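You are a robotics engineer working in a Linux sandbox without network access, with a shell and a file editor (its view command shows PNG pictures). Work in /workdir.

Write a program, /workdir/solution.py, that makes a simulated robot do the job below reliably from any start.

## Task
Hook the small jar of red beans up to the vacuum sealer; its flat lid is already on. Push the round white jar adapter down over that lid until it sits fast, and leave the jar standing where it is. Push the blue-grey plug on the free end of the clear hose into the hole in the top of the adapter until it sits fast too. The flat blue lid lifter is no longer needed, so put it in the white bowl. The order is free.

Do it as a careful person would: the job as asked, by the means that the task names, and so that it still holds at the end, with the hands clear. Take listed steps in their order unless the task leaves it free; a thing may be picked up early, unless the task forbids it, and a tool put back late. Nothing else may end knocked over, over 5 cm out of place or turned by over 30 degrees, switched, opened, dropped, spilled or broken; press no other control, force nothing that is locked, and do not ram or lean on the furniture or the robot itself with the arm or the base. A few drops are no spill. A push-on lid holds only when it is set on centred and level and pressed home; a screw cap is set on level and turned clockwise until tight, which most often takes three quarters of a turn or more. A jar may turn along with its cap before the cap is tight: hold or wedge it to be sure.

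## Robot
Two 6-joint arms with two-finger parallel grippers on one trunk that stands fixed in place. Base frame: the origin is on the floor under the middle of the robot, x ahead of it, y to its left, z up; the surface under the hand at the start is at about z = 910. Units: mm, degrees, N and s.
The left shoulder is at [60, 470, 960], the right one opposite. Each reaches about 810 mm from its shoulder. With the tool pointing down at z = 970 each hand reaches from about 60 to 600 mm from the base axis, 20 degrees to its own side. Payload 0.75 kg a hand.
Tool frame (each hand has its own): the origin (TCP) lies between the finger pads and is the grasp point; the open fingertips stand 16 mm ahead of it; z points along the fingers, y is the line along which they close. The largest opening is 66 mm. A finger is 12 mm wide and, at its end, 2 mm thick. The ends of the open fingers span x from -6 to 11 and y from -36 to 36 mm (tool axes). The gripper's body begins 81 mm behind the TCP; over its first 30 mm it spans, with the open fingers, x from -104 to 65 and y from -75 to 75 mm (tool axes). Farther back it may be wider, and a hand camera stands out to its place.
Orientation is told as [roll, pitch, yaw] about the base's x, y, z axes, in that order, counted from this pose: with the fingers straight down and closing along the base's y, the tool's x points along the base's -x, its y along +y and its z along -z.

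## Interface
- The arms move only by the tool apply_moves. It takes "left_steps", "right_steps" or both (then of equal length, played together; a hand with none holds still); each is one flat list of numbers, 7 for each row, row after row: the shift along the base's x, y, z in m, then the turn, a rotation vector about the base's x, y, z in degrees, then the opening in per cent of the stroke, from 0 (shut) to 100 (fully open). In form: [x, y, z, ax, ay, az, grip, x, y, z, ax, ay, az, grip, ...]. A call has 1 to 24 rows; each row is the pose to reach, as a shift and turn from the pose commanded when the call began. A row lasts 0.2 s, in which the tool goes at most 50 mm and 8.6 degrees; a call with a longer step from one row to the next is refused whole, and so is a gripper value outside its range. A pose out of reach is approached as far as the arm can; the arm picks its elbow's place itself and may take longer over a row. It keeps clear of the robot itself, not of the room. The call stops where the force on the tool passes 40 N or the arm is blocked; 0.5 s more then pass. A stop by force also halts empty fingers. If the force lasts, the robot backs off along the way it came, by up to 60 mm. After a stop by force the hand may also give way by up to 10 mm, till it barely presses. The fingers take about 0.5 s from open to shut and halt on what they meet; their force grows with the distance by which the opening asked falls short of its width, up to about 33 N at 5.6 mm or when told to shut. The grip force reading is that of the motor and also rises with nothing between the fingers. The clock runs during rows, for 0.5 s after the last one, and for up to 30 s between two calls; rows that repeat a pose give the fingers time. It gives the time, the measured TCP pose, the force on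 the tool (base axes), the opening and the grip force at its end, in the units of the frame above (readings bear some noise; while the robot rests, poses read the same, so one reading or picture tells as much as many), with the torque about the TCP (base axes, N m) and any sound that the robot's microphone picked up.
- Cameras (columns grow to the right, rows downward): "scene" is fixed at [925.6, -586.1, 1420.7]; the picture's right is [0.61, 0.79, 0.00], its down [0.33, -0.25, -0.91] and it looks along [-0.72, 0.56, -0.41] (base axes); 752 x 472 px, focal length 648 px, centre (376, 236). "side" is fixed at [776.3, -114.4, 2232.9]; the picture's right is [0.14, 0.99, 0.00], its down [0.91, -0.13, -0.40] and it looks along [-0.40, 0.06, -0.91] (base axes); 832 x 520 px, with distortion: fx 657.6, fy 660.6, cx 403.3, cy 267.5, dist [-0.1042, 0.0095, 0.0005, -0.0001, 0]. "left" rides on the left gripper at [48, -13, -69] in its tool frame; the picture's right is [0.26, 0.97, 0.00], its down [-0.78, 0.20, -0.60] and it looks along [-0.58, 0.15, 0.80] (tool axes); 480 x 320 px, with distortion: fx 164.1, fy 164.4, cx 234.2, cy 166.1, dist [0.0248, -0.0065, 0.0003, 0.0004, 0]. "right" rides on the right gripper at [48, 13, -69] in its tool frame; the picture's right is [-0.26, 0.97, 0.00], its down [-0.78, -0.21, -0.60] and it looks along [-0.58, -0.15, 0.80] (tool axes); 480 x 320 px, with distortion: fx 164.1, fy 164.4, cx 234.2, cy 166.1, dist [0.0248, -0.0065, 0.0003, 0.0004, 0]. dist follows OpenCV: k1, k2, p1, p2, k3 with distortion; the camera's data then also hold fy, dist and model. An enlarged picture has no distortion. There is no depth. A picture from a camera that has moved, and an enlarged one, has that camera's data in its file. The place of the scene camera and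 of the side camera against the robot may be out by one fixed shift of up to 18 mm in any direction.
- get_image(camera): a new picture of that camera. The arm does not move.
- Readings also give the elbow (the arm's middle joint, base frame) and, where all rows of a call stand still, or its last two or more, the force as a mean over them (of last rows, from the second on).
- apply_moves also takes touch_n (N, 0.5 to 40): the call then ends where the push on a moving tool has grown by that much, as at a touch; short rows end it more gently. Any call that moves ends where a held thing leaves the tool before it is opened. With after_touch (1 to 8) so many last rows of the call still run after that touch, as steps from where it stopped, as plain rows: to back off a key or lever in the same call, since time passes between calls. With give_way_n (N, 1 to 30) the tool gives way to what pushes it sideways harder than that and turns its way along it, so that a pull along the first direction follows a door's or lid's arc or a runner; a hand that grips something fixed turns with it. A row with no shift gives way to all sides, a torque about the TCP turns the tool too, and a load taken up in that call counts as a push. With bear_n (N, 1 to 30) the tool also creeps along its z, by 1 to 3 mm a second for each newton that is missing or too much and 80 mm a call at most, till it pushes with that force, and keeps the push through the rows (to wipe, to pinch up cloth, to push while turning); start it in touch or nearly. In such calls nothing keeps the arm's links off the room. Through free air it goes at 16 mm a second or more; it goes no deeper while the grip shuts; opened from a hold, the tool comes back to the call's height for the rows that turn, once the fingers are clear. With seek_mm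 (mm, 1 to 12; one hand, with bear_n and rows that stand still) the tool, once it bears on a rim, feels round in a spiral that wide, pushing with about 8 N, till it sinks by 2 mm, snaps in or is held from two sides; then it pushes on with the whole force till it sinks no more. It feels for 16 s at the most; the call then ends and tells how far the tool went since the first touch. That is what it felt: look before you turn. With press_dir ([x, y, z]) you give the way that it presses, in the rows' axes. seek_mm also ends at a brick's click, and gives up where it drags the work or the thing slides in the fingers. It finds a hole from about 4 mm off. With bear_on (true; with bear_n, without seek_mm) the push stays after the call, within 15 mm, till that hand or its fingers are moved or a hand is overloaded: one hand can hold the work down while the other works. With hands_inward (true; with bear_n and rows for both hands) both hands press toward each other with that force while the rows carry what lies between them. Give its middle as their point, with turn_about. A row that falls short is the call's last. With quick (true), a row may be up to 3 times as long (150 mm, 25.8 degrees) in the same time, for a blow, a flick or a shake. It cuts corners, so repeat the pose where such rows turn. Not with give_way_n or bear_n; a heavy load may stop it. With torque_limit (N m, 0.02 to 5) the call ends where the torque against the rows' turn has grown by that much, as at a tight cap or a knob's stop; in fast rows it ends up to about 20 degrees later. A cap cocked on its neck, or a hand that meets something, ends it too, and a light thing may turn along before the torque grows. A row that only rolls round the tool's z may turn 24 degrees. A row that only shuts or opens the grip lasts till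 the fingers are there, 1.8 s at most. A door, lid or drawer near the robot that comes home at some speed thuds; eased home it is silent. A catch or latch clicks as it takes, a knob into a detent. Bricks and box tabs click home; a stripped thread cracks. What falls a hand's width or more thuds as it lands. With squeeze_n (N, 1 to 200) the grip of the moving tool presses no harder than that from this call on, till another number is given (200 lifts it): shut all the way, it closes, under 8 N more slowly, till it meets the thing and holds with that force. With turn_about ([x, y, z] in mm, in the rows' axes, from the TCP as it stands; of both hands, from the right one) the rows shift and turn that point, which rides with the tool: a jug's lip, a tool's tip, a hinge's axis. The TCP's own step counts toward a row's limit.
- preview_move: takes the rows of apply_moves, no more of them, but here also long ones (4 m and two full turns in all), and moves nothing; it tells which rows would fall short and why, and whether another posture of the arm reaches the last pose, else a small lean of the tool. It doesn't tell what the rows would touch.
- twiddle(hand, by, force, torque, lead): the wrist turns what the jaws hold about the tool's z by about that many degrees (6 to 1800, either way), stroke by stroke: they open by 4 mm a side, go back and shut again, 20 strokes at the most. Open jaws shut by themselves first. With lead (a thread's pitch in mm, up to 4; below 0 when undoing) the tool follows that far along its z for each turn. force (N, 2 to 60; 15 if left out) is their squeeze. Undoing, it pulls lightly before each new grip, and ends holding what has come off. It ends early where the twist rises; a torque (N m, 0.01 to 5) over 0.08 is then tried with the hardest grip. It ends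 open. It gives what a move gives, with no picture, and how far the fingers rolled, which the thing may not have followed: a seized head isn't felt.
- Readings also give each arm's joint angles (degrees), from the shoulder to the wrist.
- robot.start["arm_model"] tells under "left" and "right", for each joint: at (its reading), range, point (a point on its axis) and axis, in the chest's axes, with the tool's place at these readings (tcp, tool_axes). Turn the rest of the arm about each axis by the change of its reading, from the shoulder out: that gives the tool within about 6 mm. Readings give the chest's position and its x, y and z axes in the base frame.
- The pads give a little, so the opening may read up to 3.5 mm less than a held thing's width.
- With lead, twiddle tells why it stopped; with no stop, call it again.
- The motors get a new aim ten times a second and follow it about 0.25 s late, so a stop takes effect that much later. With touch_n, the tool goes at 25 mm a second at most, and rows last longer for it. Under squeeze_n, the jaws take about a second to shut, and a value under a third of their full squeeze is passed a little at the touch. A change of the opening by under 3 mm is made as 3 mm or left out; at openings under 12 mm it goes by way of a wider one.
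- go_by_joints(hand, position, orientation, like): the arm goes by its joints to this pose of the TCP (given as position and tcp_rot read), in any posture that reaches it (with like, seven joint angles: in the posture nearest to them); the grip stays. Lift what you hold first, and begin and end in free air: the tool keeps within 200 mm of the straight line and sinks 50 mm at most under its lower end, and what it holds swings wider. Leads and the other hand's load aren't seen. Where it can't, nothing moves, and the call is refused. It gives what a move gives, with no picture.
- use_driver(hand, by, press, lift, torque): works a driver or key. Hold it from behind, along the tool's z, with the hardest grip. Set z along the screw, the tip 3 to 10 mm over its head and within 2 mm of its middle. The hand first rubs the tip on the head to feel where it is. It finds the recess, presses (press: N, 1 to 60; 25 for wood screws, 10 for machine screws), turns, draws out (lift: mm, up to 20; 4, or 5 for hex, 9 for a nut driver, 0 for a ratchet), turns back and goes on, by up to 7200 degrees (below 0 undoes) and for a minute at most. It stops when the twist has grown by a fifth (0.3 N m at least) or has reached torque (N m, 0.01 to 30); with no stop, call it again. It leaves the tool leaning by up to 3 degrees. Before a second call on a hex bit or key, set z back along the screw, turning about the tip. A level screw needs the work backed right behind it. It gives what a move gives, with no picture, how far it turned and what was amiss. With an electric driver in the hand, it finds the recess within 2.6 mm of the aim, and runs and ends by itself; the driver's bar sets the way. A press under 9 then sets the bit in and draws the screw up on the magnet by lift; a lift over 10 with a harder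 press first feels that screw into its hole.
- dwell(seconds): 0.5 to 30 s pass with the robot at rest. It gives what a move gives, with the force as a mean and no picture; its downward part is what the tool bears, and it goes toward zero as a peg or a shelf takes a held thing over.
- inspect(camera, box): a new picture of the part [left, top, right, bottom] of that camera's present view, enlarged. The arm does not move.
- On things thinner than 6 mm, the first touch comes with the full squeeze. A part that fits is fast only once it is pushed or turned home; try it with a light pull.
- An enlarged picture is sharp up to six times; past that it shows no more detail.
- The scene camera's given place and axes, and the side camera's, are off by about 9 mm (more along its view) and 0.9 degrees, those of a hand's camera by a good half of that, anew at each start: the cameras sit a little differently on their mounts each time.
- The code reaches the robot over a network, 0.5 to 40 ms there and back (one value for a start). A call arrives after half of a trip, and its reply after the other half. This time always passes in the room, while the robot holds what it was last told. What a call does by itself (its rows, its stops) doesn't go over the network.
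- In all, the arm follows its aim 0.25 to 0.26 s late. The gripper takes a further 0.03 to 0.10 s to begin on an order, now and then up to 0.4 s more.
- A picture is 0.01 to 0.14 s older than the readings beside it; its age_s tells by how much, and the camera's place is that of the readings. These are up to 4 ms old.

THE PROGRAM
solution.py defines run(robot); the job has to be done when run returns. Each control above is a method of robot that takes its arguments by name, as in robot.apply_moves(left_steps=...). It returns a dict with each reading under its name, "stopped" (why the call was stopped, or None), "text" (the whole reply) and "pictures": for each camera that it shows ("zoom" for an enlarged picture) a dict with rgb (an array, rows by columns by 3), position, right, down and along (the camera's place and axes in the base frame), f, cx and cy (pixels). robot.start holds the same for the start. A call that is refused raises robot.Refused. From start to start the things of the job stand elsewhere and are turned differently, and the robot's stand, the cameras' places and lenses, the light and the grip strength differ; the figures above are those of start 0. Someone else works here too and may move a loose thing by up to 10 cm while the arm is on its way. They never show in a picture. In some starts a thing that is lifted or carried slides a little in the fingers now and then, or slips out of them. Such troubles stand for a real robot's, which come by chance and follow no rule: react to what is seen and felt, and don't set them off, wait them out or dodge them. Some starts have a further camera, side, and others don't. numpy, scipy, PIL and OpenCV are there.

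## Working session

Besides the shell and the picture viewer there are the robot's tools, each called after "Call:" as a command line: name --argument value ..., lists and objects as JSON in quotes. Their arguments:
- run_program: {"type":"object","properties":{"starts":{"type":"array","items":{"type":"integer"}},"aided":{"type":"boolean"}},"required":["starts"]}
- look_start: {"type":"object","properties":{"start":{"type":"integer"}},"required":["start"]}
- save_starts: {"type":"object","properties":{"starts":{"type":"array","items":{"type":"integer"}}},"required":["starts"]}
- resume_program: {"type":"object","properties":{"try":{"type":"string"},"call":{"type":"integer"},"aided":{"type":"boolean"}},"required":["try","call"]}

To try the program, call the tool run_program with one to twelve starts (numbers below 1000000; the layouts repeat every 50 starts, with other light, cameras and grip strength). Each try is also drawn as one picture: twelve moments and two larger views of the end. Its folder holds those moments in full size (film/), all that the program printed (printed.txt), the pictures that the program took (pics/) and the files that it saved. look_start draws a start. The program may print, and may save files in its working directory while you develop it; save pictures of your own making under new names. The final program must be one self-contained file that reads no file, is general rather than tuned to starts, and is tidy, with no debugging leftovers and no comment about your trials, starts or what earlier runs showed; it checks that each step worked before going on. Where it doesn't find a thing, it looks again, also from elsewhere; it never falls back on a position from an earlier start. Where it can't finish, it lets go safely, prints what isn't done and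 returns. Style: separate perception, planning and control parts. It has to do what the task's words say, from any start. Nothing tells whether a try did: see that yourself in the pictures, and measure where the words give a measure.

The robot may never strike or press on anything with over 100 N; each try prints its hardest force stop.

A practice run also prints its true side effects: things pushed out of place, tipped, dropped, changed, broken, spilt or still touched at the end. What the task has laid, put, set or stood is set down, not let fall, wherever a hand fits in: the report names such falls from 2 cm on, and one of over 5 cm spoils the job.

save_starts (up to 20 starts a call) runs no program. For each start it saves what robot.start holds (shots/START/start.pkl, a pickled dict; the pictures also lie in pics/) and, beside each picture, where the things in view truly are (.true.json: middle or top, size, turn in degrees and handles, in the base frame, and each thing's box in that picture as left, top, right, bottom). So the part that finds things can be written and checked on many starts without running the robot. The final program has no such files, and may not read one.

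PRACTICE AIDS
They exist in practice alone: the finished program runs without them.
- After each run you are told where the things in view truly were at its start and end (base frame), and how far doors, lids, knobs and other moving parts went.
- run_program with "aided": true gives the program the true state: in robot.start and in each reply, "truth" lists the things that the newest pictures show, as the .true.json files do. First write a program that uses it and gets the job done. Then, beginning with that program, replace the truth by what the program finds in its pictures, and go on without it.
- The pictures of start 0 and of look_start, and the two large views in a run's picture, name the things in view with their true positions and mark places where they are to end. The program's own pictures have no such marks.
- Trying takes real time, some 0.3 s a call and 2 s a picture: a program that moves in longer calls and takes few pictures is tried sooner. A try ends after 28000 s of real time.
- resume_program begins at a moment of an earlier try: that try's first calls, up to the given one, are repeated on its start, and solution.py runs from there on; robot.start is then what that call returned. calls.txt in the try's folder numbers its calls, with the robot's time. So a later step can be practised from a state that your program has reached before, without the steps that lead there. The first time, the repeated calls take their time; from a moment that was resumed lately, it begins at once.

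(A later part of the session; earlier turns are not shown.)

View /workdir/view/m.png

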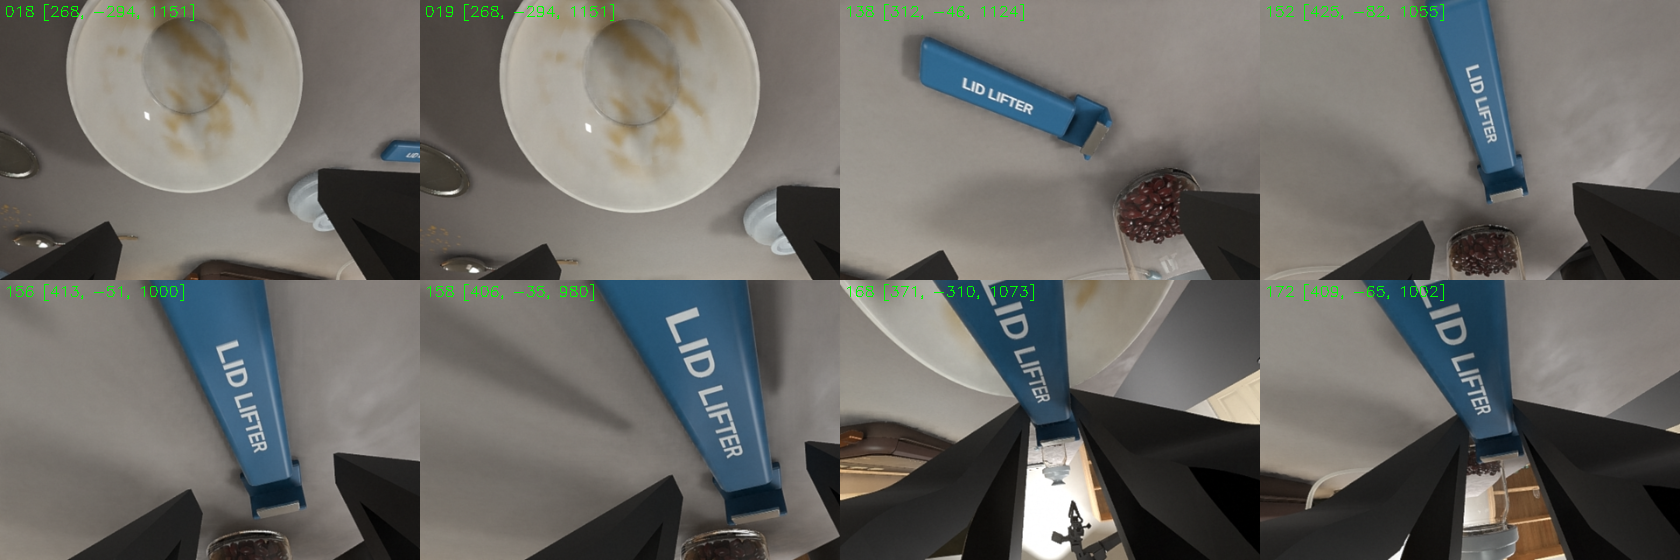

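```bash
cd /workdir && sed -n 1,296p src/p1_fit.py
```

```text
# ------------------------------------------------- perception: contour fitting

class View:
    """An undistorted picture with its camera."""

    def __init__(self, rgb, f, centre, pose):
        self.rgb, self.f, self.centre, self.pose = rgb, f, np.array(centre, float), pose
        self.size = np.array(rgb.shape[1::-1])
        self.hidden = np.zeros(rgb.shape[:2], np.uint8)
        self.light = np.log(rgb.astype(np.float32) + 12)
        self._edge_maps = {}

    @classmethod
    def of(cls, picture):
        axes = np.column_stack([picture["right"], picture["down"], picture["along"]])
        return cls(picture["rgb"], picture["f"], (picture["cx"], picture["cy"]),
                   Pose(picture["position"], Rotation.from_matrix(axes).as_matrix()))

    def copy(self):
        view = View(self.rgb, self.f, self.centre, self.pose)
        view.hidden = self.hidden.copy()
        return view

    def shrunk(self, factor):
        if factor > 0.9:
            return self
        small = cv2.resize(self.rgb, None, fx=factor, fy=factor, interpolation=cv2.INTER_AREA)
        view = View(small, self.f * factor, (self.centre + 0.5) * factor - 0.5, self.pose)
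        view.hidden = cv2.resize(self.hidden, small.shape[1::-1], interpolation=cv2.INTER_NEAREST)
        return view

    def project(self, points):
        local = (np.asarray(points, float) - self.pose.p) @ self.pose.R
        return self.centre + self.f * local[..., :2] / np.maximum(local[..., 2:], 1.0)

    def depth(self, points):
        return (np.asarray(points, float) - self.pose.p) @ self.pose.axis

    def shows(self, pixels):
        """Which pixels lie in the picture and are not covered."""
        inside = np.all((pixels > 2) & (pixels < self.size - 3), axis=-1)
        at = np.clip(pixels, 0, self.size - 1).astype(int)
        return inside & (self.hidden[at[..., 1], at[..., 0]] == 0)

    def cover(self, points, margin=3):
        """Marks the convex solid with these corners as hiding what lies behind it."""
        points = points[self.depth(points) > 3]
        if len(points) > 2:
            hull = cv2.convexHull(np.clip(self.project(points), -2e4, 2e4).astype(np.int32))
            cv2.fillConvexPoly(self.hidden, hull, 1)
            cv2.polylines(self.hidden, [hull], True, 1, 2 * margin)

    def sample(self, image, pixels):
        pixels = pixels.astype(np.float32)
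        return cv2.remap(image, pixels[..., 0], pixels[..., 1], cv2.INTER_LINEAR,
                         borderMode=cv2.BORDER_REPLICATE)

    def edge_maps(self, cue, blur):
        """Edge evidence for 16 directions of the outward normal, widened to about blur pixels."""
        if (cue, blur) not in self._edge_maps:
            smooth = cv2.GaussianBlur(self.light, (0, 0), 0.6 + 0.25 * blur)
            gy, gx = np.gradient(smooth, axis=(0, 1))
            maps = []
            for k in range(16):
                c, s = np.float32(np.cos(k * np.pi / 8)), np.float32(np.sin(k * np.pi / 8))
                found = edge_evidence(c * gx + s * gy, c * gy - s * gx, cue)
                found = cv2.dilate(found, np.ones((blur | 1, blur | 1), np.uint8))
                found -= 0.8 * cv2.blur(found, (6 * blur + 7,) * 2)
                found[self.hidden > 0] = 0.08
                maps.append(np.pad(found[1:-1, 1:-1], 1, constant_values=0.08))
            self._edge_maps[cue, blur] = np.array(maps)
        return self._edge_maps[cue, blur]


def redness(light):
    return light[..., 0] - light[..., 1] - np.abs(light[..., 1] - light[..., 2])


def blueness(light):
    return (light[..., 1] + light[..., 2]) / 2 - light[..., 0]


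def edge_strength(slope, cue):
    """How well a colour slope (outward, per pixel) suits a thing with this look."""
    if cue == "dark":
        return slope.mean(-1)
    if cue in ("blue", "on blue"):
        return (3.0 if cue == "blue" else -3.0) * (slope[..., 0] - slope[..., 2]) + 0.15 * np.abs(slope.mean(-1))
    return np.sqrt(np.mean(slope ** 2, axis=-1))


def edge_evidence(across, along, cue):
    """0 to 1: a clear edge that runs in the expected direction."""
    strength = edge_strength(across, cue) - 1.5 * np.abs(edge_strength(along, cue))
    strength = np.maximum(strength - 0.002, 0)
    return strength / (strength + 0.012)


class Part:
    """A convex piece of a thing, or a mark on it. Its outline counts where keep(points, camera) holds.

    Of blue pieces only their common silhouette counts."""

    def __init__(self, corners, cue="any", keep=None, mark=False, weight=1.0):
        self.corners = np.asarray(corners, float)
        self.cue, self.keep, self.mark, self.weight = cue, keep, mark, weight
        self.height = self.corners[:, 2].mean()


def lathe(profile, count=72):
    """Corners of the solid of revolution through these (radius, height) pairs."""
    return loft([(r, r, z) for r, z in profile], count)


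def loft(sections, count=32, squareness=2.0):
    """Corners of a solid along z through these (half x, half y, z) superellipses."""
    angles = np.linspace(0, 2 * np.pi, count, endpoint=False)
    ring = np.column_stack([np.cos(angles), np.sin(angles)])
    ring /= np.linalg.norm(ring, squareness, axis=1, keepdims=True)
    return np.concatenate([np.column_stack([ring * [x, y], np.full(count, z)]) for x, y, z in sections])


def box(xs, ys, zs):
    return np.array([[x, y, z] for x in xs for y in ys for z in zs], float)


class Outline:
    """Points on the visible contours of a model (parts stacked along its z) in one view."""

    def __init__(self, view, model, pose, spacing=4.0):
        eye = pose.inverse().at(view.pose.p)
        hulls, pieces = [], []
        for part in model:
            corners = pose.at(part.corners)
            pixels = view.project(corners)
            order = cv2.convexHull(pixels.astype(np.float32), returnPoints=False)[:, 0]
            hulls.append(pixels[order])
            if len(order) < 3 or view.depth(corners).min() < 5:
                pieces.append((np.zeros((0, 3)), np.zeros((0, 2))))
            else:
                pieces.append(self._walk(part.corners[order], pixels[order], view.depth(corners[order]), spacing))
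        points, normals, cues, weights = [], [], [], []
        for part, (local, normal) in zip(model, pieces):
            pixels = view.project(pose.at(local))
            seen = np.ones(len(local), bool) if part.keep is None else part.keep(local, eye)
            for other, hull in zip(model, hulls):
                in_front = (other.height - part.height) * (eye[2] - part.height) > 0
                if (in_front and not (part.mark or other.mark)) or (part.cue == "blue" and other is not part):
                    seen &= ~self._inside(hull, pixels)
            points.append(local[seen])
            normals.append(normal[seen])
            cues += [part.cue] * seen.sum()
            weights += [part.weight] * seen.sum()
        self.points = pose.at(np.concatenate(points))
        self.normals, self.cues, self.weights = np.concatenate(normals), np.array(cues), np.array(weights)
        self.pixels = view.project(self.points)

    @staticmethod
    def _walk(corners, pixels, depths, spacing):
        sides = np.roll(pixels, -1, 0) - pixels
        lengths = np.linalg.norm(sides, axis=1) + 1e-9
        ends = np.cumsum(lengths)
        count = int(np.clip(ends[-1] / spacing, 12, 400))
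        steps = (np.arange(count) + 0.5) * ends[-1] / count
        side = np.searchsorted(ends, steps)
        share = 1 - (ends[side] - steps) / lengths[side]
        after = (side + 1) % len(corners)
        share = (share / depths[after] / (share / depths[after] + (1 - share) / depths[side]))[:, None]
        normals = sides[side, ::-1] * [1, -1] / lengths[side, None]
        return corners[side] * (1 - share) + corners[after] * share, normals

    @staticmethod
    def _inside(hull, pixels):
        sides = np.roll(hull, -1, 0) - hull
        normals = sides[:, ::-1] * [1, -1] / (np.linalg.norm(sides, axis=1)[:, None] + 1e-9)
        return np.all(pixels @ normals.T - np.sum(hull * normals, axis=1) < 1.0, axis=1)


def rate_shifts(view, model, pose, shifts, blur):
    """Edge evidence for the model at each of these shifts from its pose."""
    outline = Outline(view, model, pose)
    if len(outline.points) < 8:
        return np.zeros(len(shifts))
    pick = np.unique(np.linspace(0, len(outline.points) - 1, 140).astype(int))
    bins = np.round(np.arctan2(outline.normals[pick, 1], outline.normals[pick, 0]) * 8 / np.pi).astype(int) % 16
    pixels = np.clip(np.round(view.project(outline.points[pick] + shifts[:, None])), 0, view.size - 1).astype(int)
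    total = np.zeros(len(shifts))
    for cue in set(outline.cues[pick]):
        of = outline.cues[pick] == cue
        total += view.edge_maps(cue, blur)[bins[of], pixels[:, of, 1], pixels[:, of, 0]] @ outline.weights[pick][of]
    return total / outline.weights[pick].sum()


def edge_profiles(view, outline, reach):
    """Edge evidence and strength along each contour point's normal, every half pixel."""
    offsets = np.arange(-reach - 0.5, reach + 0.6, 0.5)
    smooth = cv2.GaussianBlur(view.light, (0, 0), 0.8)
    centres = outline.pixels[:, None] + offsets[None, :, None] * outline.normals[:, None]
    tangents = outline.normals[:, None, ::-1] * [1, -1]
    strips = [view.sample(smooth, centres + k * tangents) for k in (-1.5, 0, 1.5)]
    mean = sum(strips) / 3
    across, along = mean[:, 2:] - mean[:, :-2], (strips[2] - strips[0])[:, 1:-1] / 3
    evidence, strength = np.zeros(across.shape[:2]), np.zeros(across.shape[:2])
    for cue in set(outline.cues):
        of = outline.cues == cue
        evidence[of] = edge_evidence(across[of], along[of], cue)
        strength[of] = edge_strength(across[of] * np.exp(mean[of, 1:-1].mean(-1, keepdims=True) / 1.5), cue)
    return offsets[1:-1], evidence * view.shows(centres[:, 1:-1]), strength


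class Fit:
    """A fitted pose, the share of its outline that lies on edges and the share that is in view."""

    def __init__(self, pose, support=0.0, seen=0.0, spread=None):
        self.pose, self.support, self.seen, self.spread = pose, support, seen, spread


def refine(view, model, pose, prior, sigmas, reach=6.0):
    """Pulls the model onto the nearby edges; sigmas (mm in base axes, degrees in its own) tie it to the prior."""
    axes = block_diag(np.eye(3), prior.R)
    stiffness = axes @ np.diag(1 / np.square(sigmas)) @ axes.T
    fit = Fit(pose)
    for tolerance in np.array([0.6, 0.45, 0.3, 0.2, 0.12, 0.1]) * reach + 0.3:
        outline = Outline(view, model, pose)
        seen = view.shows(outline.pixels)
        if seen.sum() < 12:
            return Fit(pose)
        offsets, evidence, strength = edge_profiles(view, outline, int(2.5 * tolerance) + 2)
        left, middle, right = strength[:, :-2], strength[:, 1:-1], strength[:, 2:]
        peaks = evidence[:, 1:-1] * ((middle >= left) & (middle > right)) * seen[:, None]
        places = offsets[1:-1] + 0.25 * np.clip((right - left) / np.maximum(2 * middle - left - right, 1e-9), -1, 1)
        arms = outline.points - pose.p
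        nudges = [*np.eye(3), *(np.radians(np.cross(axis, arms)) for axis in np.eye(3))]
        motions = [view.project(outline.points + 0.01 * nudge) - outline.pixels for nudge in nudges]
        slopes = np.column_stack([np.sum(motion * outline.normals, 1) for motion in motions]) / 0.01
        drift = np.concatenate([pose.p - prior.p, turn_vector(pose.R @ prior.R.T)])
        step, rows = np.zeros(6), np.arange(len(arms))
        for _ in range(5):
            likeness = peaks * np.exp(-0.5 * ((places - (slopes @ step)[:, None]) / tolerance) ** 2)
            best = likeness.argmax(1)
            weights = likeness[rows, best] * outline.weights * 0.3 / tolerance ** 2
            information = slopes.T @ (slopes * weights[:, None]) + stiffness
            step = np.linalg.solve(information, slopes.T @ (weights * places[rows, best]) - stiffness @ drift)
        pose = pose.moved(step[:3], step[3:])
        support = np.minimum(likeness[rows, best] / 0.5, 1) @ outline.weights / outline.weights[seen].sum()
        fit = Fit(pose, support, seen.mean(), np.linalg.inv(information))
    return fit


def blue_spill(view, model, pose):
    """The share of a blue thing's outline beyond which the picture goes on just as blue."""
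    outline = Outline(view, model, pose)
    step = outline.normals * max(1.5 * view.f / view.depth(pose.p), 3)
    counted = (outline.cues == "blue") & view.shows(outline.pixels + step)
    probes = (outline.pixels + np.multiply.outer([-1, 1], step))[:, counted]
    if probes.shape[1] < 12:
        return 0.0
    inside, outside = view.sample(blueness(view.light), probes)
    return np.mean(outside > 0.7 * np.median(inside) + 0.3 * np.median(outside))


def locate(view, model, priors, sigmas, across, deep, tries=4):
    """Best fit within `across` mm sideways and `deep` mm along the line of sight of any prior pose."""
    corners = np.concatenate([part.corners for part in model])
    middle = corners.mean(0)
    sight = priors[0].at(middle) - view.pose.p
    if sight @ view.pose.axis < 10:
        return Fit(priors[0])
    extent = np.ptp(view.project(priors[0].at(corners)), axis=0).max()
    small = view.shrunk(110 / extent)
    shrink = small.f / view.f
    pixel = (sight @ view.pose.axis) / small.f
    side = unit(np.cross(sight, view.pose.R[:, 1]))
    count = int(np.clip(across / (2 * pixel), 1, 24))
    blur = int(np.clip(1.4 * across / count / pixel, 3, 7))
    layers = int(np.clip(deep / norm(sight) * extent * shrink / 4 + 0.7, 0, 6))
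    steps = np.arange(-count, count + 1) * across / count
    depths = np.arange(-layers, layers + 1) * deep / max(layers, 1)
    a, b, c = (g.reshape(-1, 1) for g in np.meshgrid(steps, steps, depths))
    shifts = a * side + b * np.cross(unit(sight), side) + c * unit(sight)
    rated = np.array([rate_shifts(small, model, prior, shifts, blur) for prior in priors])
    fits = []
    for _ in range(tries):
        which, index = np.unravel_index(rated.argmax(), rated.shape)
        prior = priors[which]
        fit = refine(small, model, prior.moved(shifts[index]), prior, sigmas, reach=1.0 + blur)
        if shrink < 1:
            fit = refine(view, model, fit.pose, prior, sigmas, reach=max(1.3 / shrink, 3.0))
        drift = (fit.pose.at(middle) - prior.at(middle)) / sigmas[:3]
        merit = fit.support * min(fit.seen + 0.3, 1) - blue_spill(view, model, fit.pose) - 0.04 * drift @ drift
        fits.append((merit, fit))
        near = np.hypot(a - a[index], b - b[index]) < 1.5 * blur * pixel
        rated[which, (near & (np.abs(c - c[index]) < 1.5 * deep / max(layers, 1)))[:, 0]] = -1
    return max(fits, key=lambda entry: entry[0])[1]
```

```bash
cd /workdir && for r in 048_start613 048_start616; do echo $r; python - $r <<'EOF'
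import glob, json, numpy as np, sys
prev=None
for f in sorted(glob.glob(f'runs/{sys.argv[1]}/pics/*_zoom.json')):
    j=json.load(open(f)); p=np.round(j['position']).astype(int).tolist()
    if p[2]>1330:
        if prev!='S': print('S', end=' ')
        prev='S'; continue
    prev=None; print(f.split('/')[-1][:3]+':%d,%d,%d'%tuple(p), end=' ')
print()
EOF
done | cut -c1-2600
```

```text
048_start613
001:267,264,1236 002:253,-457,1229 S 018:391,-208,1148 019:391,-208,1148 023:381,228,1139 026:442,306,1195 028:206,235,1146 029:206,235,1145 033:406,404,1154 042:280,8,1066 046:284,34,1025 S 066:382,-208,1146 067:382,-208,1146 071:382,228,1144 074:443,310,1190 076:308,339,1130 079:411,403,1156 084:315,323,1058 089:319,288,1008 091:321,278,982 102:409,72,996 113:293,104,1134 121:313,-51,1083 125:313,-49,1034 129:319,-42,1006 S 159:379,-210,1145 160:379,-210,1145 163:385,227,1142 165:446,312,1193 169:387,-211,1148 170:387,-211,1148 171:387,-211,1148 174:407,403,1154 178:380,102,1100 182:414,117,1038 184:428,124,1013 190:488,245,1196 194:366,25,1137 195:366,25,1137 S 199:366,26,1137 S 204:365,26,1136 S 210:365,26,1136 S 215:366,26,1136 S 224:366,27,1135 S 233:477,301,1172 237:477,297,1143 260:499,449,1100 262:514,417,1057 264:516,401,1031 275:452,382,1052 286:309,358,1147 291:480,343,1101 293:482,343,1044 295:482,342,1012 306:556,366,1173 309:392,62,1106 310:392,62,1106 S 312:555,365,1174 314:392,62,1107 S 317:554,379,1190 320:392,63,1107 S 322:550,380,1170 325:392,63,1107 S 327:552,378,1160 329:392,63,1106 S 331:553,378,1161 335:392,63,1106 S 337:554,379,1156 348:392,64,1104 
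048_start616
001:231,71,1234 002:220,-97,1234 006:482,-757,1284 007:482,-757,1284 009:482,-757,1284 010:482,-757,1284 011:482,-757,1284 012:482,-757,1284 013:482,-757,1284 014:482,-757,1284 015:482,-757,1284 017:482,-757,1284 021:178,-220,1155 025:329,-152,1139 029:293,144,1187 032:184,100,1119 035:354,266,1155 043:247,-86,1089 048:249,-72,1029 053:482,-757,1284 054:482,-757,1284 055:482,-757,1284 056:482,-757,1284 057:482,-757,1284 058:482,-757,1284 059:482,-757,1284 060:482,-757,1284 061:482,-757,1284 063:482,-757,1284 064:482,-757,1284 066:482,-757,1284 067:482,-757,1284 072:179,-219,1151 076:326,-153,1138 080:293,145,1184 084:531,436,1128 087:452,520,1132 091:181,137,1178 092:180,137,1178 095:353,256,1159 102:270,-150,1091 104:265,-138,1033 108:267,-131,1001 120:305,-330,1102 124:306,-339,1059 125:307,-339,1059 133:244,-314,1183 134:244,-314,1183 137:398,-146,1112 141:405,-124,1057 145:405,-115,1028 152:345,-130,1053 161:282,-165,1150 169:199,-82,1026 172:248,-92,989 174:269,-92,975 181:298,75,1152 184:202,-51,1144 185:482,-757,1284 187:202,-51,1144 188:482,-757,1284 192:201,-51,1144 193:482,-757,1284 197:201,-50,1144 198:482,-757,1284 202:201,-50,1144 203:482,-757,1284 205:201,-50,1144 206:482,-757,1284 215:201,-50,1143 216:482,-757,1284 226:482,-757,1284 227:482,-757,1284 228:482,-757,1284 229:482,-757,1284 230:482,-757,1284 231:482,-757,1284 232:482,-757,1284 233:482,-757,1284 234:482,-757,1284 235:482,-757,1284 236:482,-757,1284 237:482,-757,1284 240:300,144,1206 243:279,297,1178 244:279,297,1177 248:203,101,1123 250:252,82,1095 253:278,74,1080 260:293,77,1151 263:203,-53,1145 264:482,-757,1284 266:203,-52,1145 267:482,-757,1284 269:203,-52,1145 270:482,-757,1284 275:203,-52,1145 276:482,-757,1284 279:203,-52,1145 280:482,-757,1284 284:203,-51,1145 285:482,-757,1284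 288:203,-51,1145 289:482,-757,1284 297:203,-51,1144 298:482,-757,1284 308:482,-757,1284 309:482,-757,1284 310:482,-757,1284 311:482,-757,1284 312:482,-757,1284 313:482,-757,1284 315:482,-757,1284 316:482,-757,1284 317:482,-757,1284 318:482,-757,1284 319:482,-757,1284 320:482,-757,1284 323:301,139,1205 325:356,264,1143 330:206,102,1130 332:253,82,1098 336:277,74,1080 342:293,79,1147 345:202,-53,1144 346:482,-757,1284 349:202,-52,1143 350:482,-757,1284 352:202,-52,1142 353:482,-757,1284 357:202,-52,1141 358:482,-757,1284 367:201,-52,1141 368:482,-757,1284 378:482,-757,1284 379:482,-757,1284 380:482,-757,1284 381:482,-757,1284 382:482,-757,1284 383:482,-757,1284 384:482,-757,1284 385:482,-757,1284 386:482,-757,1284 387:482,-757,1284 388:482,-757,1284 389:482,-757,1284 392:300,139,1207 394:355,258,114
```

```bash
cd /workdir && ls && wc -l src/*.py && cat src/p6_job.py
```

```text
exp
mk.sh
pics
runs
shots
solution.py
solution_final_038.py
solution_final_048.py
src
src_after026
src_after036
src_after047
start0
tools
view
   115 src/p0_geom.py
   296 src/p1_fit.py
   174 src/p2_models.py
   213 src/p3_eyes.py
   520 src/p4_plan.py
   305 src/p5_ctrl.py
   401 src/p6_job.py
    73 src/z_dev.py
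  2097 total


# ---------------------------------------------------------------------- the job

SEARCH_SPOTS = (("left", 450, 280), ("left", 350, 120), ("left", 540, 100), ("right", 380, -60),
                ("right", 530, -130), ("right", 350, -270))
MOST_TROUBLES = 8


class Job:
    def __init__(self, robot):
        self.link = Link(robot)
        self.arms = {side: Arm(self.link, side) for side in SHOULDERS}
        self.cameras = {name: Camera(self.link, name) for name in self.link.first_pictures}
        self.layout = Layout()
        self.steps = {LIFTER: self.stow_lifter, ADAPTER: self.fit_adapter, PLUG: self.fit_plug}
        self.done, self.handled = set(), set()

    # Moving about

    def travel(self, arm, goal):
        for _ in range(3):
            way = route(self.layout, arm.side, self.link.slants[arm.side], arm.pose, goal, arm.grip, arm.load, arm.hold)
            if way is None:
                raise Trouble(f"the {arm.side} hand has no free way")
            arm.follow(way)
            dbg('travel miss %.0f mm %.0f deg' % (norm(arm.pose.p - goal.p), norm(turn_vector(arm.pose.R @ goal.R.T))))  #dbg
            if norm(arm.pose.p - goal.p) < 30 and norm(turn_vector(arm.pose.R @ goal.R.T)) < 12:
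                return
        raise Trouble(f"the {arm.side} arm fell short of its aim")

    def park(self, *sides):
        for side in sides:
            if norm(self.arms[side].pose.p - home(side).p) > 30:
                self.travel(self.arms[side], home(side))

    def use(self, side):
        """This arm, with the other one out of its way."""
        self.park(*(other for other in SHOULDERS if other != side))
        return self.arms[side]

    def look_from(self, arm, tool):
        self.travel(arm, tool)
        arm.set_grip(WIDE_OPEN)
        self.cameras[arm.side].calibrate()
        return self.cameras[arm.side]

    # Finding things

    def survey(self):
        """Places the things that still matter, roughly by the scene camera and then exactly by a hand's camera."""
        served = {BOWL: LIFTER, ADAPTER: ADAPTER, JAR: ADAPTER, CAPPED_JAR: PLUG, LIFTER: LIFTER, PLUG: PLUG}
        kinds = [kind for kind, step in served.items()
                 if step not in self.done and (kind is not CAPPED_JAR or ADAPTER in self.done)]
        self.park(*SHOULDERS)
        before, glimpses = self.layout, Layout({kind: self.layout[kind] for kind in self.layout if kind not in kinds})
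        for kind in kinds:
            for pose in self.candidates(self.cameras["scene"], kind, glimpses)[:1]:
                glimpses[kind] = pose
                dbg_pose('glimpse', kind, pose)  #dbg
        self.layout = Layout({**before, **glimpses})
        for kind in kinds:
            if kind is JAR and self.adapter_lies_on_jar():
                self.layout[JAR] = before[JAR]
            elif kind is LIFTER and kind in self.handled and self.bowl_holds_lifter():
                self.finish(LIFTER)
            elif not (any(self.check(kind, pose) for pose in self.hunches(kind, glimpses, before)) or self.find(kind)):
                self.layout.pop(kind, None)

    def hunches(self, kind, glimpses, before):
        """Where to look for the thing first."""
        poses = [layout[kind] for layout in (glimpses, before) if kind in layout]
        if kind is ADAPTER and kind in self.handled and JAR in before:
            poses.insert(len(poses) - 1, Pose(before[JAR].p - 8 * UP))
        return poses

    def adapter_lies_on_jar(self):
        return ADAPTER in self.handled and ADAPTER in self.layout and self.layout[ADAPTER].p[2] > TABLE + 70

    @staticmethod
    def candidates(camera, kind, known):
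        poses = [kind.grounded(fit.pose) for fit in camera.search(kind, known)]
        return [pose for pose in poses if known.gap(flat(pose.at(kind.middle))[None], [kind]) > 3]

    def check(self, kind, pose):
        """Measures the thing from a hand near this pose and notes it there; gives that hand's camera, or None."""
        for side, tool in close_views(self.layout, kind, pose)[:2]:
            camera = self.look_from(self.use(side), tool)
            fit = camera.measure(kind, kind.around(pose, 24), 45)
            if fit and not kind.long and fit.support < 0.65:
                # A weak fit may be another round thing, with the right one farther off.
                fit = camera.measure(kind, [pose], 80)
                dbg('WIDE', kind.name, fit and fit.support)  #dbg
            if fit and norm(shift := flat(fit.pose.at(kind.middle) - pose.at(kind.middle))) > 20:
                fit = camera.measure(kind, kind.around(pose.moved(shift), 24), 30)
            if fit and fit.seen > 0.6 and fit.support > (0.7 if kind.long else 0.5):
                from_hand = self.link.tool(side).inverse() * fit.pose
                if not kind.long and fit.support > 0.6:
                    self.link.level_by(side, fit.pose.axis)
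                self.layout[kind] = levelled(kind, self.link.tool(side) * from_hand)
                dbg_pose('check ' + side, kind, self.link.tool(side) * from_hand, fit)  #dbg
                return camera
        return None

    def viewpoints(self):
        """The fixed cameras, then the hands' cameras from one place after another."""
        for camera in self.cameras.values():
            if not camera.on_hand:
                self.park(*SHOULDERS)
                yield camera
        for side, x, y in SEARCH_SPOTS:
            views = lookouts(self.layout, np.array([x, y, TABLE]), [side], (25, 40, 10), (360, 320), OVER_ALL)
            for _, tool in views[:1]:
                yield self.look_from(self.use(side), tool)

    def find(self, kind):
        """Looks for the thing all over the table; tells whether it was found."""
        dbg('FIND', kind.name)  #dbg
        return any(self.check(kind, pose) for camera in self.viewpoints()
                   for pose in self.candidates(camera, kind, self.layout))

    def bowl_holds_lifter(self):
        camera = BOWL in self.layout and self.check(BOWL, self.layout[BOWL])
        view = camera and camera.zoom(self.layout[BOWL].at(BOWL.corners), 5)
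        return bool(view) and lifter_shows_in(view, self.layout[BOWL])

    # Taking and setting down

    def close_in(self, arm, kind, grasp):
        """Nears the thing by sight; gives the tool's pose for this grasp, or None if it is not where planned for."""
        planned = self.layout[kind]

        def aim(standoff):
            return backed(grip_frame(kind, self.layout[kind]) * grasp, standoff)

        self.travel(arm, aim(STANDOFFS[0]))
        for standoff, doubt in zip(STANDOFFS, (30, 10, 5)):
            for _ in range(3):
                arm.reach(aim(standoff), 1.0 + standoff / 15)
                fit = self.cameras[arm.side].measure(kind, kind.around(self.layout[kind], 12 * (doubt > 20)), doubt)
                if fit is None or kind.strayed(planned, fit.pose):
                    arm.follow([backed(arm.pose, STANDOFFS[0] - standoff)])
                    return None
                self.layout[kind] = levelled(kind, fit.pose)
                dbg_pose('standoff %d' % standoff, kind, fit.pose, fit)  #dbg
                if norm(arm.pose.p - aim(standoff).p) < 1.0 + standoff / 5:
                    break
        self.handled.add(kind)
        return aim(0)

    def take(self, kind, transfer):
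        """Grips the thing and lifts it; tells False if it is not where it was planned for."""
        arm, grip = self.use(transfer.side), GRIPS[kind]
        dbg('take', kind.name, transfer.side, 'final', transfer.final, 'cost %.1f' % transfer.cost, joints_of(arm.side, grip_frame(kind, self.layout[kind]) * transfer.grasp).round())  #dbg
        arm.set_grip(grip.opening)
        tool = self.close_in(arm, kind, transfer.grasp)
        if tool is None:
            return False
        if kind.long:
            arm.reach(tool.moved(5 * UP), 1.5, tries=2, pace=6.0)
            arm.set_grip(grip.widths[1] + 2)
            arm.touch_down(tool.p[2])
        else:
            arm.reach(tool, 1.2, tries=2, pace=6.0)
        dbg('miss', arm.pose.inverse().at(tool.p))  #dbg
        arm.set_grip(0)
        dbg('width', self.link.opening(arm.side))  #dbg
        if not grip.widths[0] < self.link.opening(arm.side) < grip.widths[1]:
            arm.set_grip(grip.opening)
            arm.follow([backed(tool, STANDOFFS[0])])
            raise Trouble(f"the fingers missed the {kind.name}")
        arm.load, arm.hold, arm.taken_at = kind, hold_of(kind, arm.pose, self.layout[kind]), arm.pose
        arm.rise(30)
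        return True

    def slide_lifter(self, side, touch, shift):
        """Draws the lid lifter along the table and looks where it has come to lie."""
        arm = self.use(side)
        dbg('slide', side, shift, joints_of(side, grip_frame(LIFTER, self.layout[LIFTER]) * touch).round())  #dbg
        arm.set_grip(0)
        if tool := self.close_in(arm, LIFTER, touch):
            arm.reach(tool, 1.5, tries=2, pace=6.0)
            arm.drag(shift)
            arm.rise(30)
            self.layout[LIFTER] = self.layout[LIFTER].moved(shift)
        if not self.check(LIFTER, self.layout[LIFTER]):
            self.survey()

    def review_hold(self, arm):
        """Measures anew how the load sits in the fingers; a large change needs a clear fit."""
        fit = self.cameras[arm.side].measure(arm.load, arm.load_poses(10), 10)
        dbg_hold(arm, fit)  #dbg
        if fit:
            hold, point = hold_of(arm.load, arm.pose, fit.pose), GRIPS[arm.load].point
            if fit.support > 0.7 or norm(hold.at(point) - arm.hold.at(point)) < 8:
                arm.hold = hold

    def let_go(self, arm, wider=0):
        """Opens the fingers and draws them back, rising all the way."""
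        if arm.load not in self.done:
            self.layout[arm.load] = arm.pose * arm.hold
        arm.set_grip(GRIPS[arm.load].opening + wider)
        away = flat(-arm.pose.axis) + max(-arm.pose.axis[2], 0.4) * UP
        arm.follow([arm.pose.moved(30 * away), arm.pose.moved(60 * away + 20 * UP)], 12.0)

    def set_down(self, arm, pose):
        """Lowers the load to this pose, in which it rests, and lets go."""
        self.review_hold(arm)
        tool = pose * arm.hold.inverse()
        arm.reach(tool.moved(10 * UP), 2.0)
        arm.follow([tool.moved(-2 * UP)], 4.0)
        dbg_look(self, 'lowered')  #dbg
        self.let_go(arm)
        dbg_look(self, 'released')  #dbg

    def put_on_table(self, arm, pose):
        self.travel(arm, pose.moved(35 * UP) * arm.hold.inverse())
        self.set_down(arm, pose)

    def fetch(self, kind):
        """Takes the thing in a grasp that serves its goal, first moving it to a handier spot if need be."""
        for attempt in range(6):
            for _ in range(2):
                if kind is LIFTER and (slide := plan_slide(self.layout)):
                    self.slide_lifter(*slide)
            planned = self.layout[kind]
            transfer = plan_transfer(self.layout, kind, goal_of(self.layout, kind), 4.0 + 1.5 * attempt)
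            if transfer is None:
                raise Trouble(f"there is no room to take the {kind.name}")
            if not self.take(kind, transfer):
                dbg('NOT WHERE PLANNED')  #dbg
                self.survey()
            elif transfer.final:
                return self.arms[transfer.side]
            else:
                spot = rolled_along(kind, transfer.end, planned, self.layout[kind])
                self.put_on_table(self.arms[transfer.side], spot)
                if not self.check(kind, self.layout[kind]):
                    self.survey()
        raise Trouble(f"the {kind.name} could not be taken")

    def carry(self, arm, height):
        """Brings the load to this height over its goal; gives its pose at the goal."""
        end, _ = best_end(self.layout, arm.load, arm.side, arm.hold, goal_of(self.layout, arm.load), arm.pose)
        if end is None:
            raise Trouble(f"the {arm.load.name} cannot be brought to its place in this grasp")
        self.travel(arm, end.moved(height * UP) * arm.hold.inverse())
        dbg('carried', arm.load.name, joints_of(arm.side, arm.pose).round())  #dbg
        return end

    def onlookers(self, arm, point):
        """Groups of cameras that may watch the arm's load at this point; the other hand goes to its posts in turn."""
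        posts = watch_posts(self.layout, point, self.cameras["scene"].pose().p)
        posted = (self.look_from(self.arms["right"], post) for post in posts)
        own = [self.cameras[arm.side]] if arm.load is PLUG and in_own_sight(arm.hold) else []
        yield [*itertools.islice(posted, 1), self.cameras["scene"], *own]
        yield from ([camera] for camera in posted)
        if "side" in self.cameras:
            yield [self.cameras["side"]]

    def guide(self, arm):
        """Brings the load over its seat; gives a guide for the rest of the way."""
        seat = SEATS[arm.load]
        for _ in range(3):
            carried = arm.hold
            self.carry(arm, seat.stages[0] + 16)
            self.review_hold(arm)
            if angle_between(carried.axis, arm.hold.axis) < 10:
                break
        return Guide(arm, seat, self.layout[seat.base], self.onlookers)

    # The steps

    def stow_lifter(self):
        arm = self.fetch(LIFTER)
        axes = self.carry(arm, 75).R
        if not self.sight_bowl(arm, axes, 75, 25):
            raise Trouble("the bowl was not seen under the lid lifter")
        self.sight_bowl(arm, axes, 35, 10)
        self.set_down(arm, in_bowl(self.layout[BOWL], axes))
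        if not self.bowl_holds_lifter():
            raise Trouble("the lid lifter is not in the bowl")
        self.finish(LIFTER)

    def sight_bowl(self, arm, axes, height, doubt):
        """Holds the lid lifter this high over the bowl and measures the bowl past it; tells whether it was seen."""
        camera = self.cameras[arm.side]
        arm.reach(in_bowl(self.layout[BOWL], axes).moved(height * UP) * arm.hold.inverse(), 3.0)
        if view := camera.zoom(self.layout[BOWL].at(BOWL.corners), doubt):
            view.cover((arm.pose * arm.hold).at(LIFTER.corners), 8)
        if fit := camera.fit(view, BOWL, [self.layout[BOWL]], doubt):
            dbg_pose('bowl', BOWL, fit.pose, fit)  #dbg
            self.layout[BOWL] = Pose(fit.pose.at([0, 0, BOWL_REST]) - BOWL_REST * UP)
        return bool(fit)

    def fit_adapter(self):
        arm = self.fetch(ADAPTER)
        snaps = self.link.snaps
        next(self.guide(arm).entries())
        self.let_go(arm)
        dbg_look(self, 'adapter released')  #dbg
        for _ in range(2):
            if self.link.snaps == snaps:
                self.press_adapter(arm, snaps)
        dbg_look(self, 'adapter pressed')  #dbg
        if self.link.snaps == snaps:
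            raise Trouble("the adapter did not snap onto the lid")

    def press_adapter(self, arm, snaps):
        """Presses on the middle of the adapter with the shut fingertips."""
        arm.set_grip(0)
        for height, doubt in ((45, 15), (14, 6)):
            arm.reach(pressing_pose(self.layout[ADAPTER].at(HOLE.p) + height * UP), 2.0)
            fit = self.cameras[arm.side].measure(ADAPTER, [self.layout[ADAPTER]], doubt)
            if fit is None:
                raise Trouble("the adapter was not seen on the jar")
            dbg_pose('press look', ADAPTER, fit.pose, fit)  #dbg
            self.layout[ADAPTER] = levelled(ADAPTER, fit.pose)
        hole = self.layout[ADAPTER].at(HOLE.p)
        arm.reach(pressing_pose(hole + 7 * UP), 1.2)
        arm.follow([pressing_pose(hole)], 4.0)
        arm.press(FINGERTIP, snaps)
        arm.rise(60)

    def fit_plug(self):
        arm = self.fetch(PLUG)
        snaps, guide = self.link.snaps, self.guide(arm)
        for _ in guide.entries():
            axes = guide.gap().R
            if arm.press(arm.hold.p, snaps, give=1.0):
                break
        self.finish(PLUG)
        arm.bear(2)
        self.let_go(arm, wider=16)
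        dbg_look(self, 'plug released')  #dbg
        if not guide.sees_it_home(axes):
            self.done.remove(PLUG)
            raise Trouble("the plug did not stay in the adapter")

    def finish(self, kind):
        self.done.add(kind)
        if kind is ADAPTER:
            self.layout = self.layout.capped(Pose(self.layout[ADAPTER].p))
        else:
            self.layout.pop(kind, None)

    def clear_hands(self):
        """Sets down what is still held and parks the hands."""
        for arm in self.arms.values():
            if arm.load:
                arm.stay(4)
                if arm.is_empty() or arm.load in self.done:
                    arm.set_grip(GRIPS[arm.load].opening)
            if arm.pose.p[2] < OVER_ALL + 45:
                arm.rise(20)
        for arm in self.arms.values():
            if arm.load:
                place = resting_place(self.layout, arm.load, arm.side, arm.hold, arm.pose, arm.taken_at)
                self.put_on_table(self.use(arm.side), place)
        self.park(*SHOULDERS)

    def next_step(self, troubles):
        """The thing to deal with next, or None; one that gave trouble waits for the other.

        The plug comes last, since its hose then arches through the space over the table."""
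        order = (ADAPTER, LIFTER) if adapter_goes_first(self.layout) else (LIFTER, ADAPTER)
        open_steps = [kind for kind in (*order, PLUG) if kind not in self.done and troubles[kind] < MOST_TROUBLES
                      and (kind is not PLUG or ADAPTER in self.done)]
        return min(open_steps, key=lambda kind: (kind is PLUG, troubles[kind] // 2), default=None)

    def do(self):
        for side, arm in self.arms.items():
            arm.set_grip(WIDE_OPEN)
            self.cameras[side].calibrate()
        troubles, surveyed = collections.Counter(), False
        while kind := self.next_step(troubles):
            try:
                if surveyed:
                    self.steps[kind]()
                else:
                    self.clear_hands()
                    self.survey()
                    surveyed = True
            except (Trouble, np.linalg.LinAlgError) as trouble:
                print(f"Trouble: {trouble}")
                dbg('TROUBLE', trouble)  #dbg
                troubles[kind] += 1
                surveyed = False
            if self.link.snaps and ADAPTER not in self.done and ADAPTER in self.layout:
                self.finish(ADAPTER)
        try:
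            self.clear_hands()
        except Trouble as trouble:
            print(f"Trouble: {trouble}")
        for kind in self.steps:
            if kind not in self.done:
                print(f"Not done: the {kind.name} is not in its place")


def run(robot):
    Job(robot).do()
```

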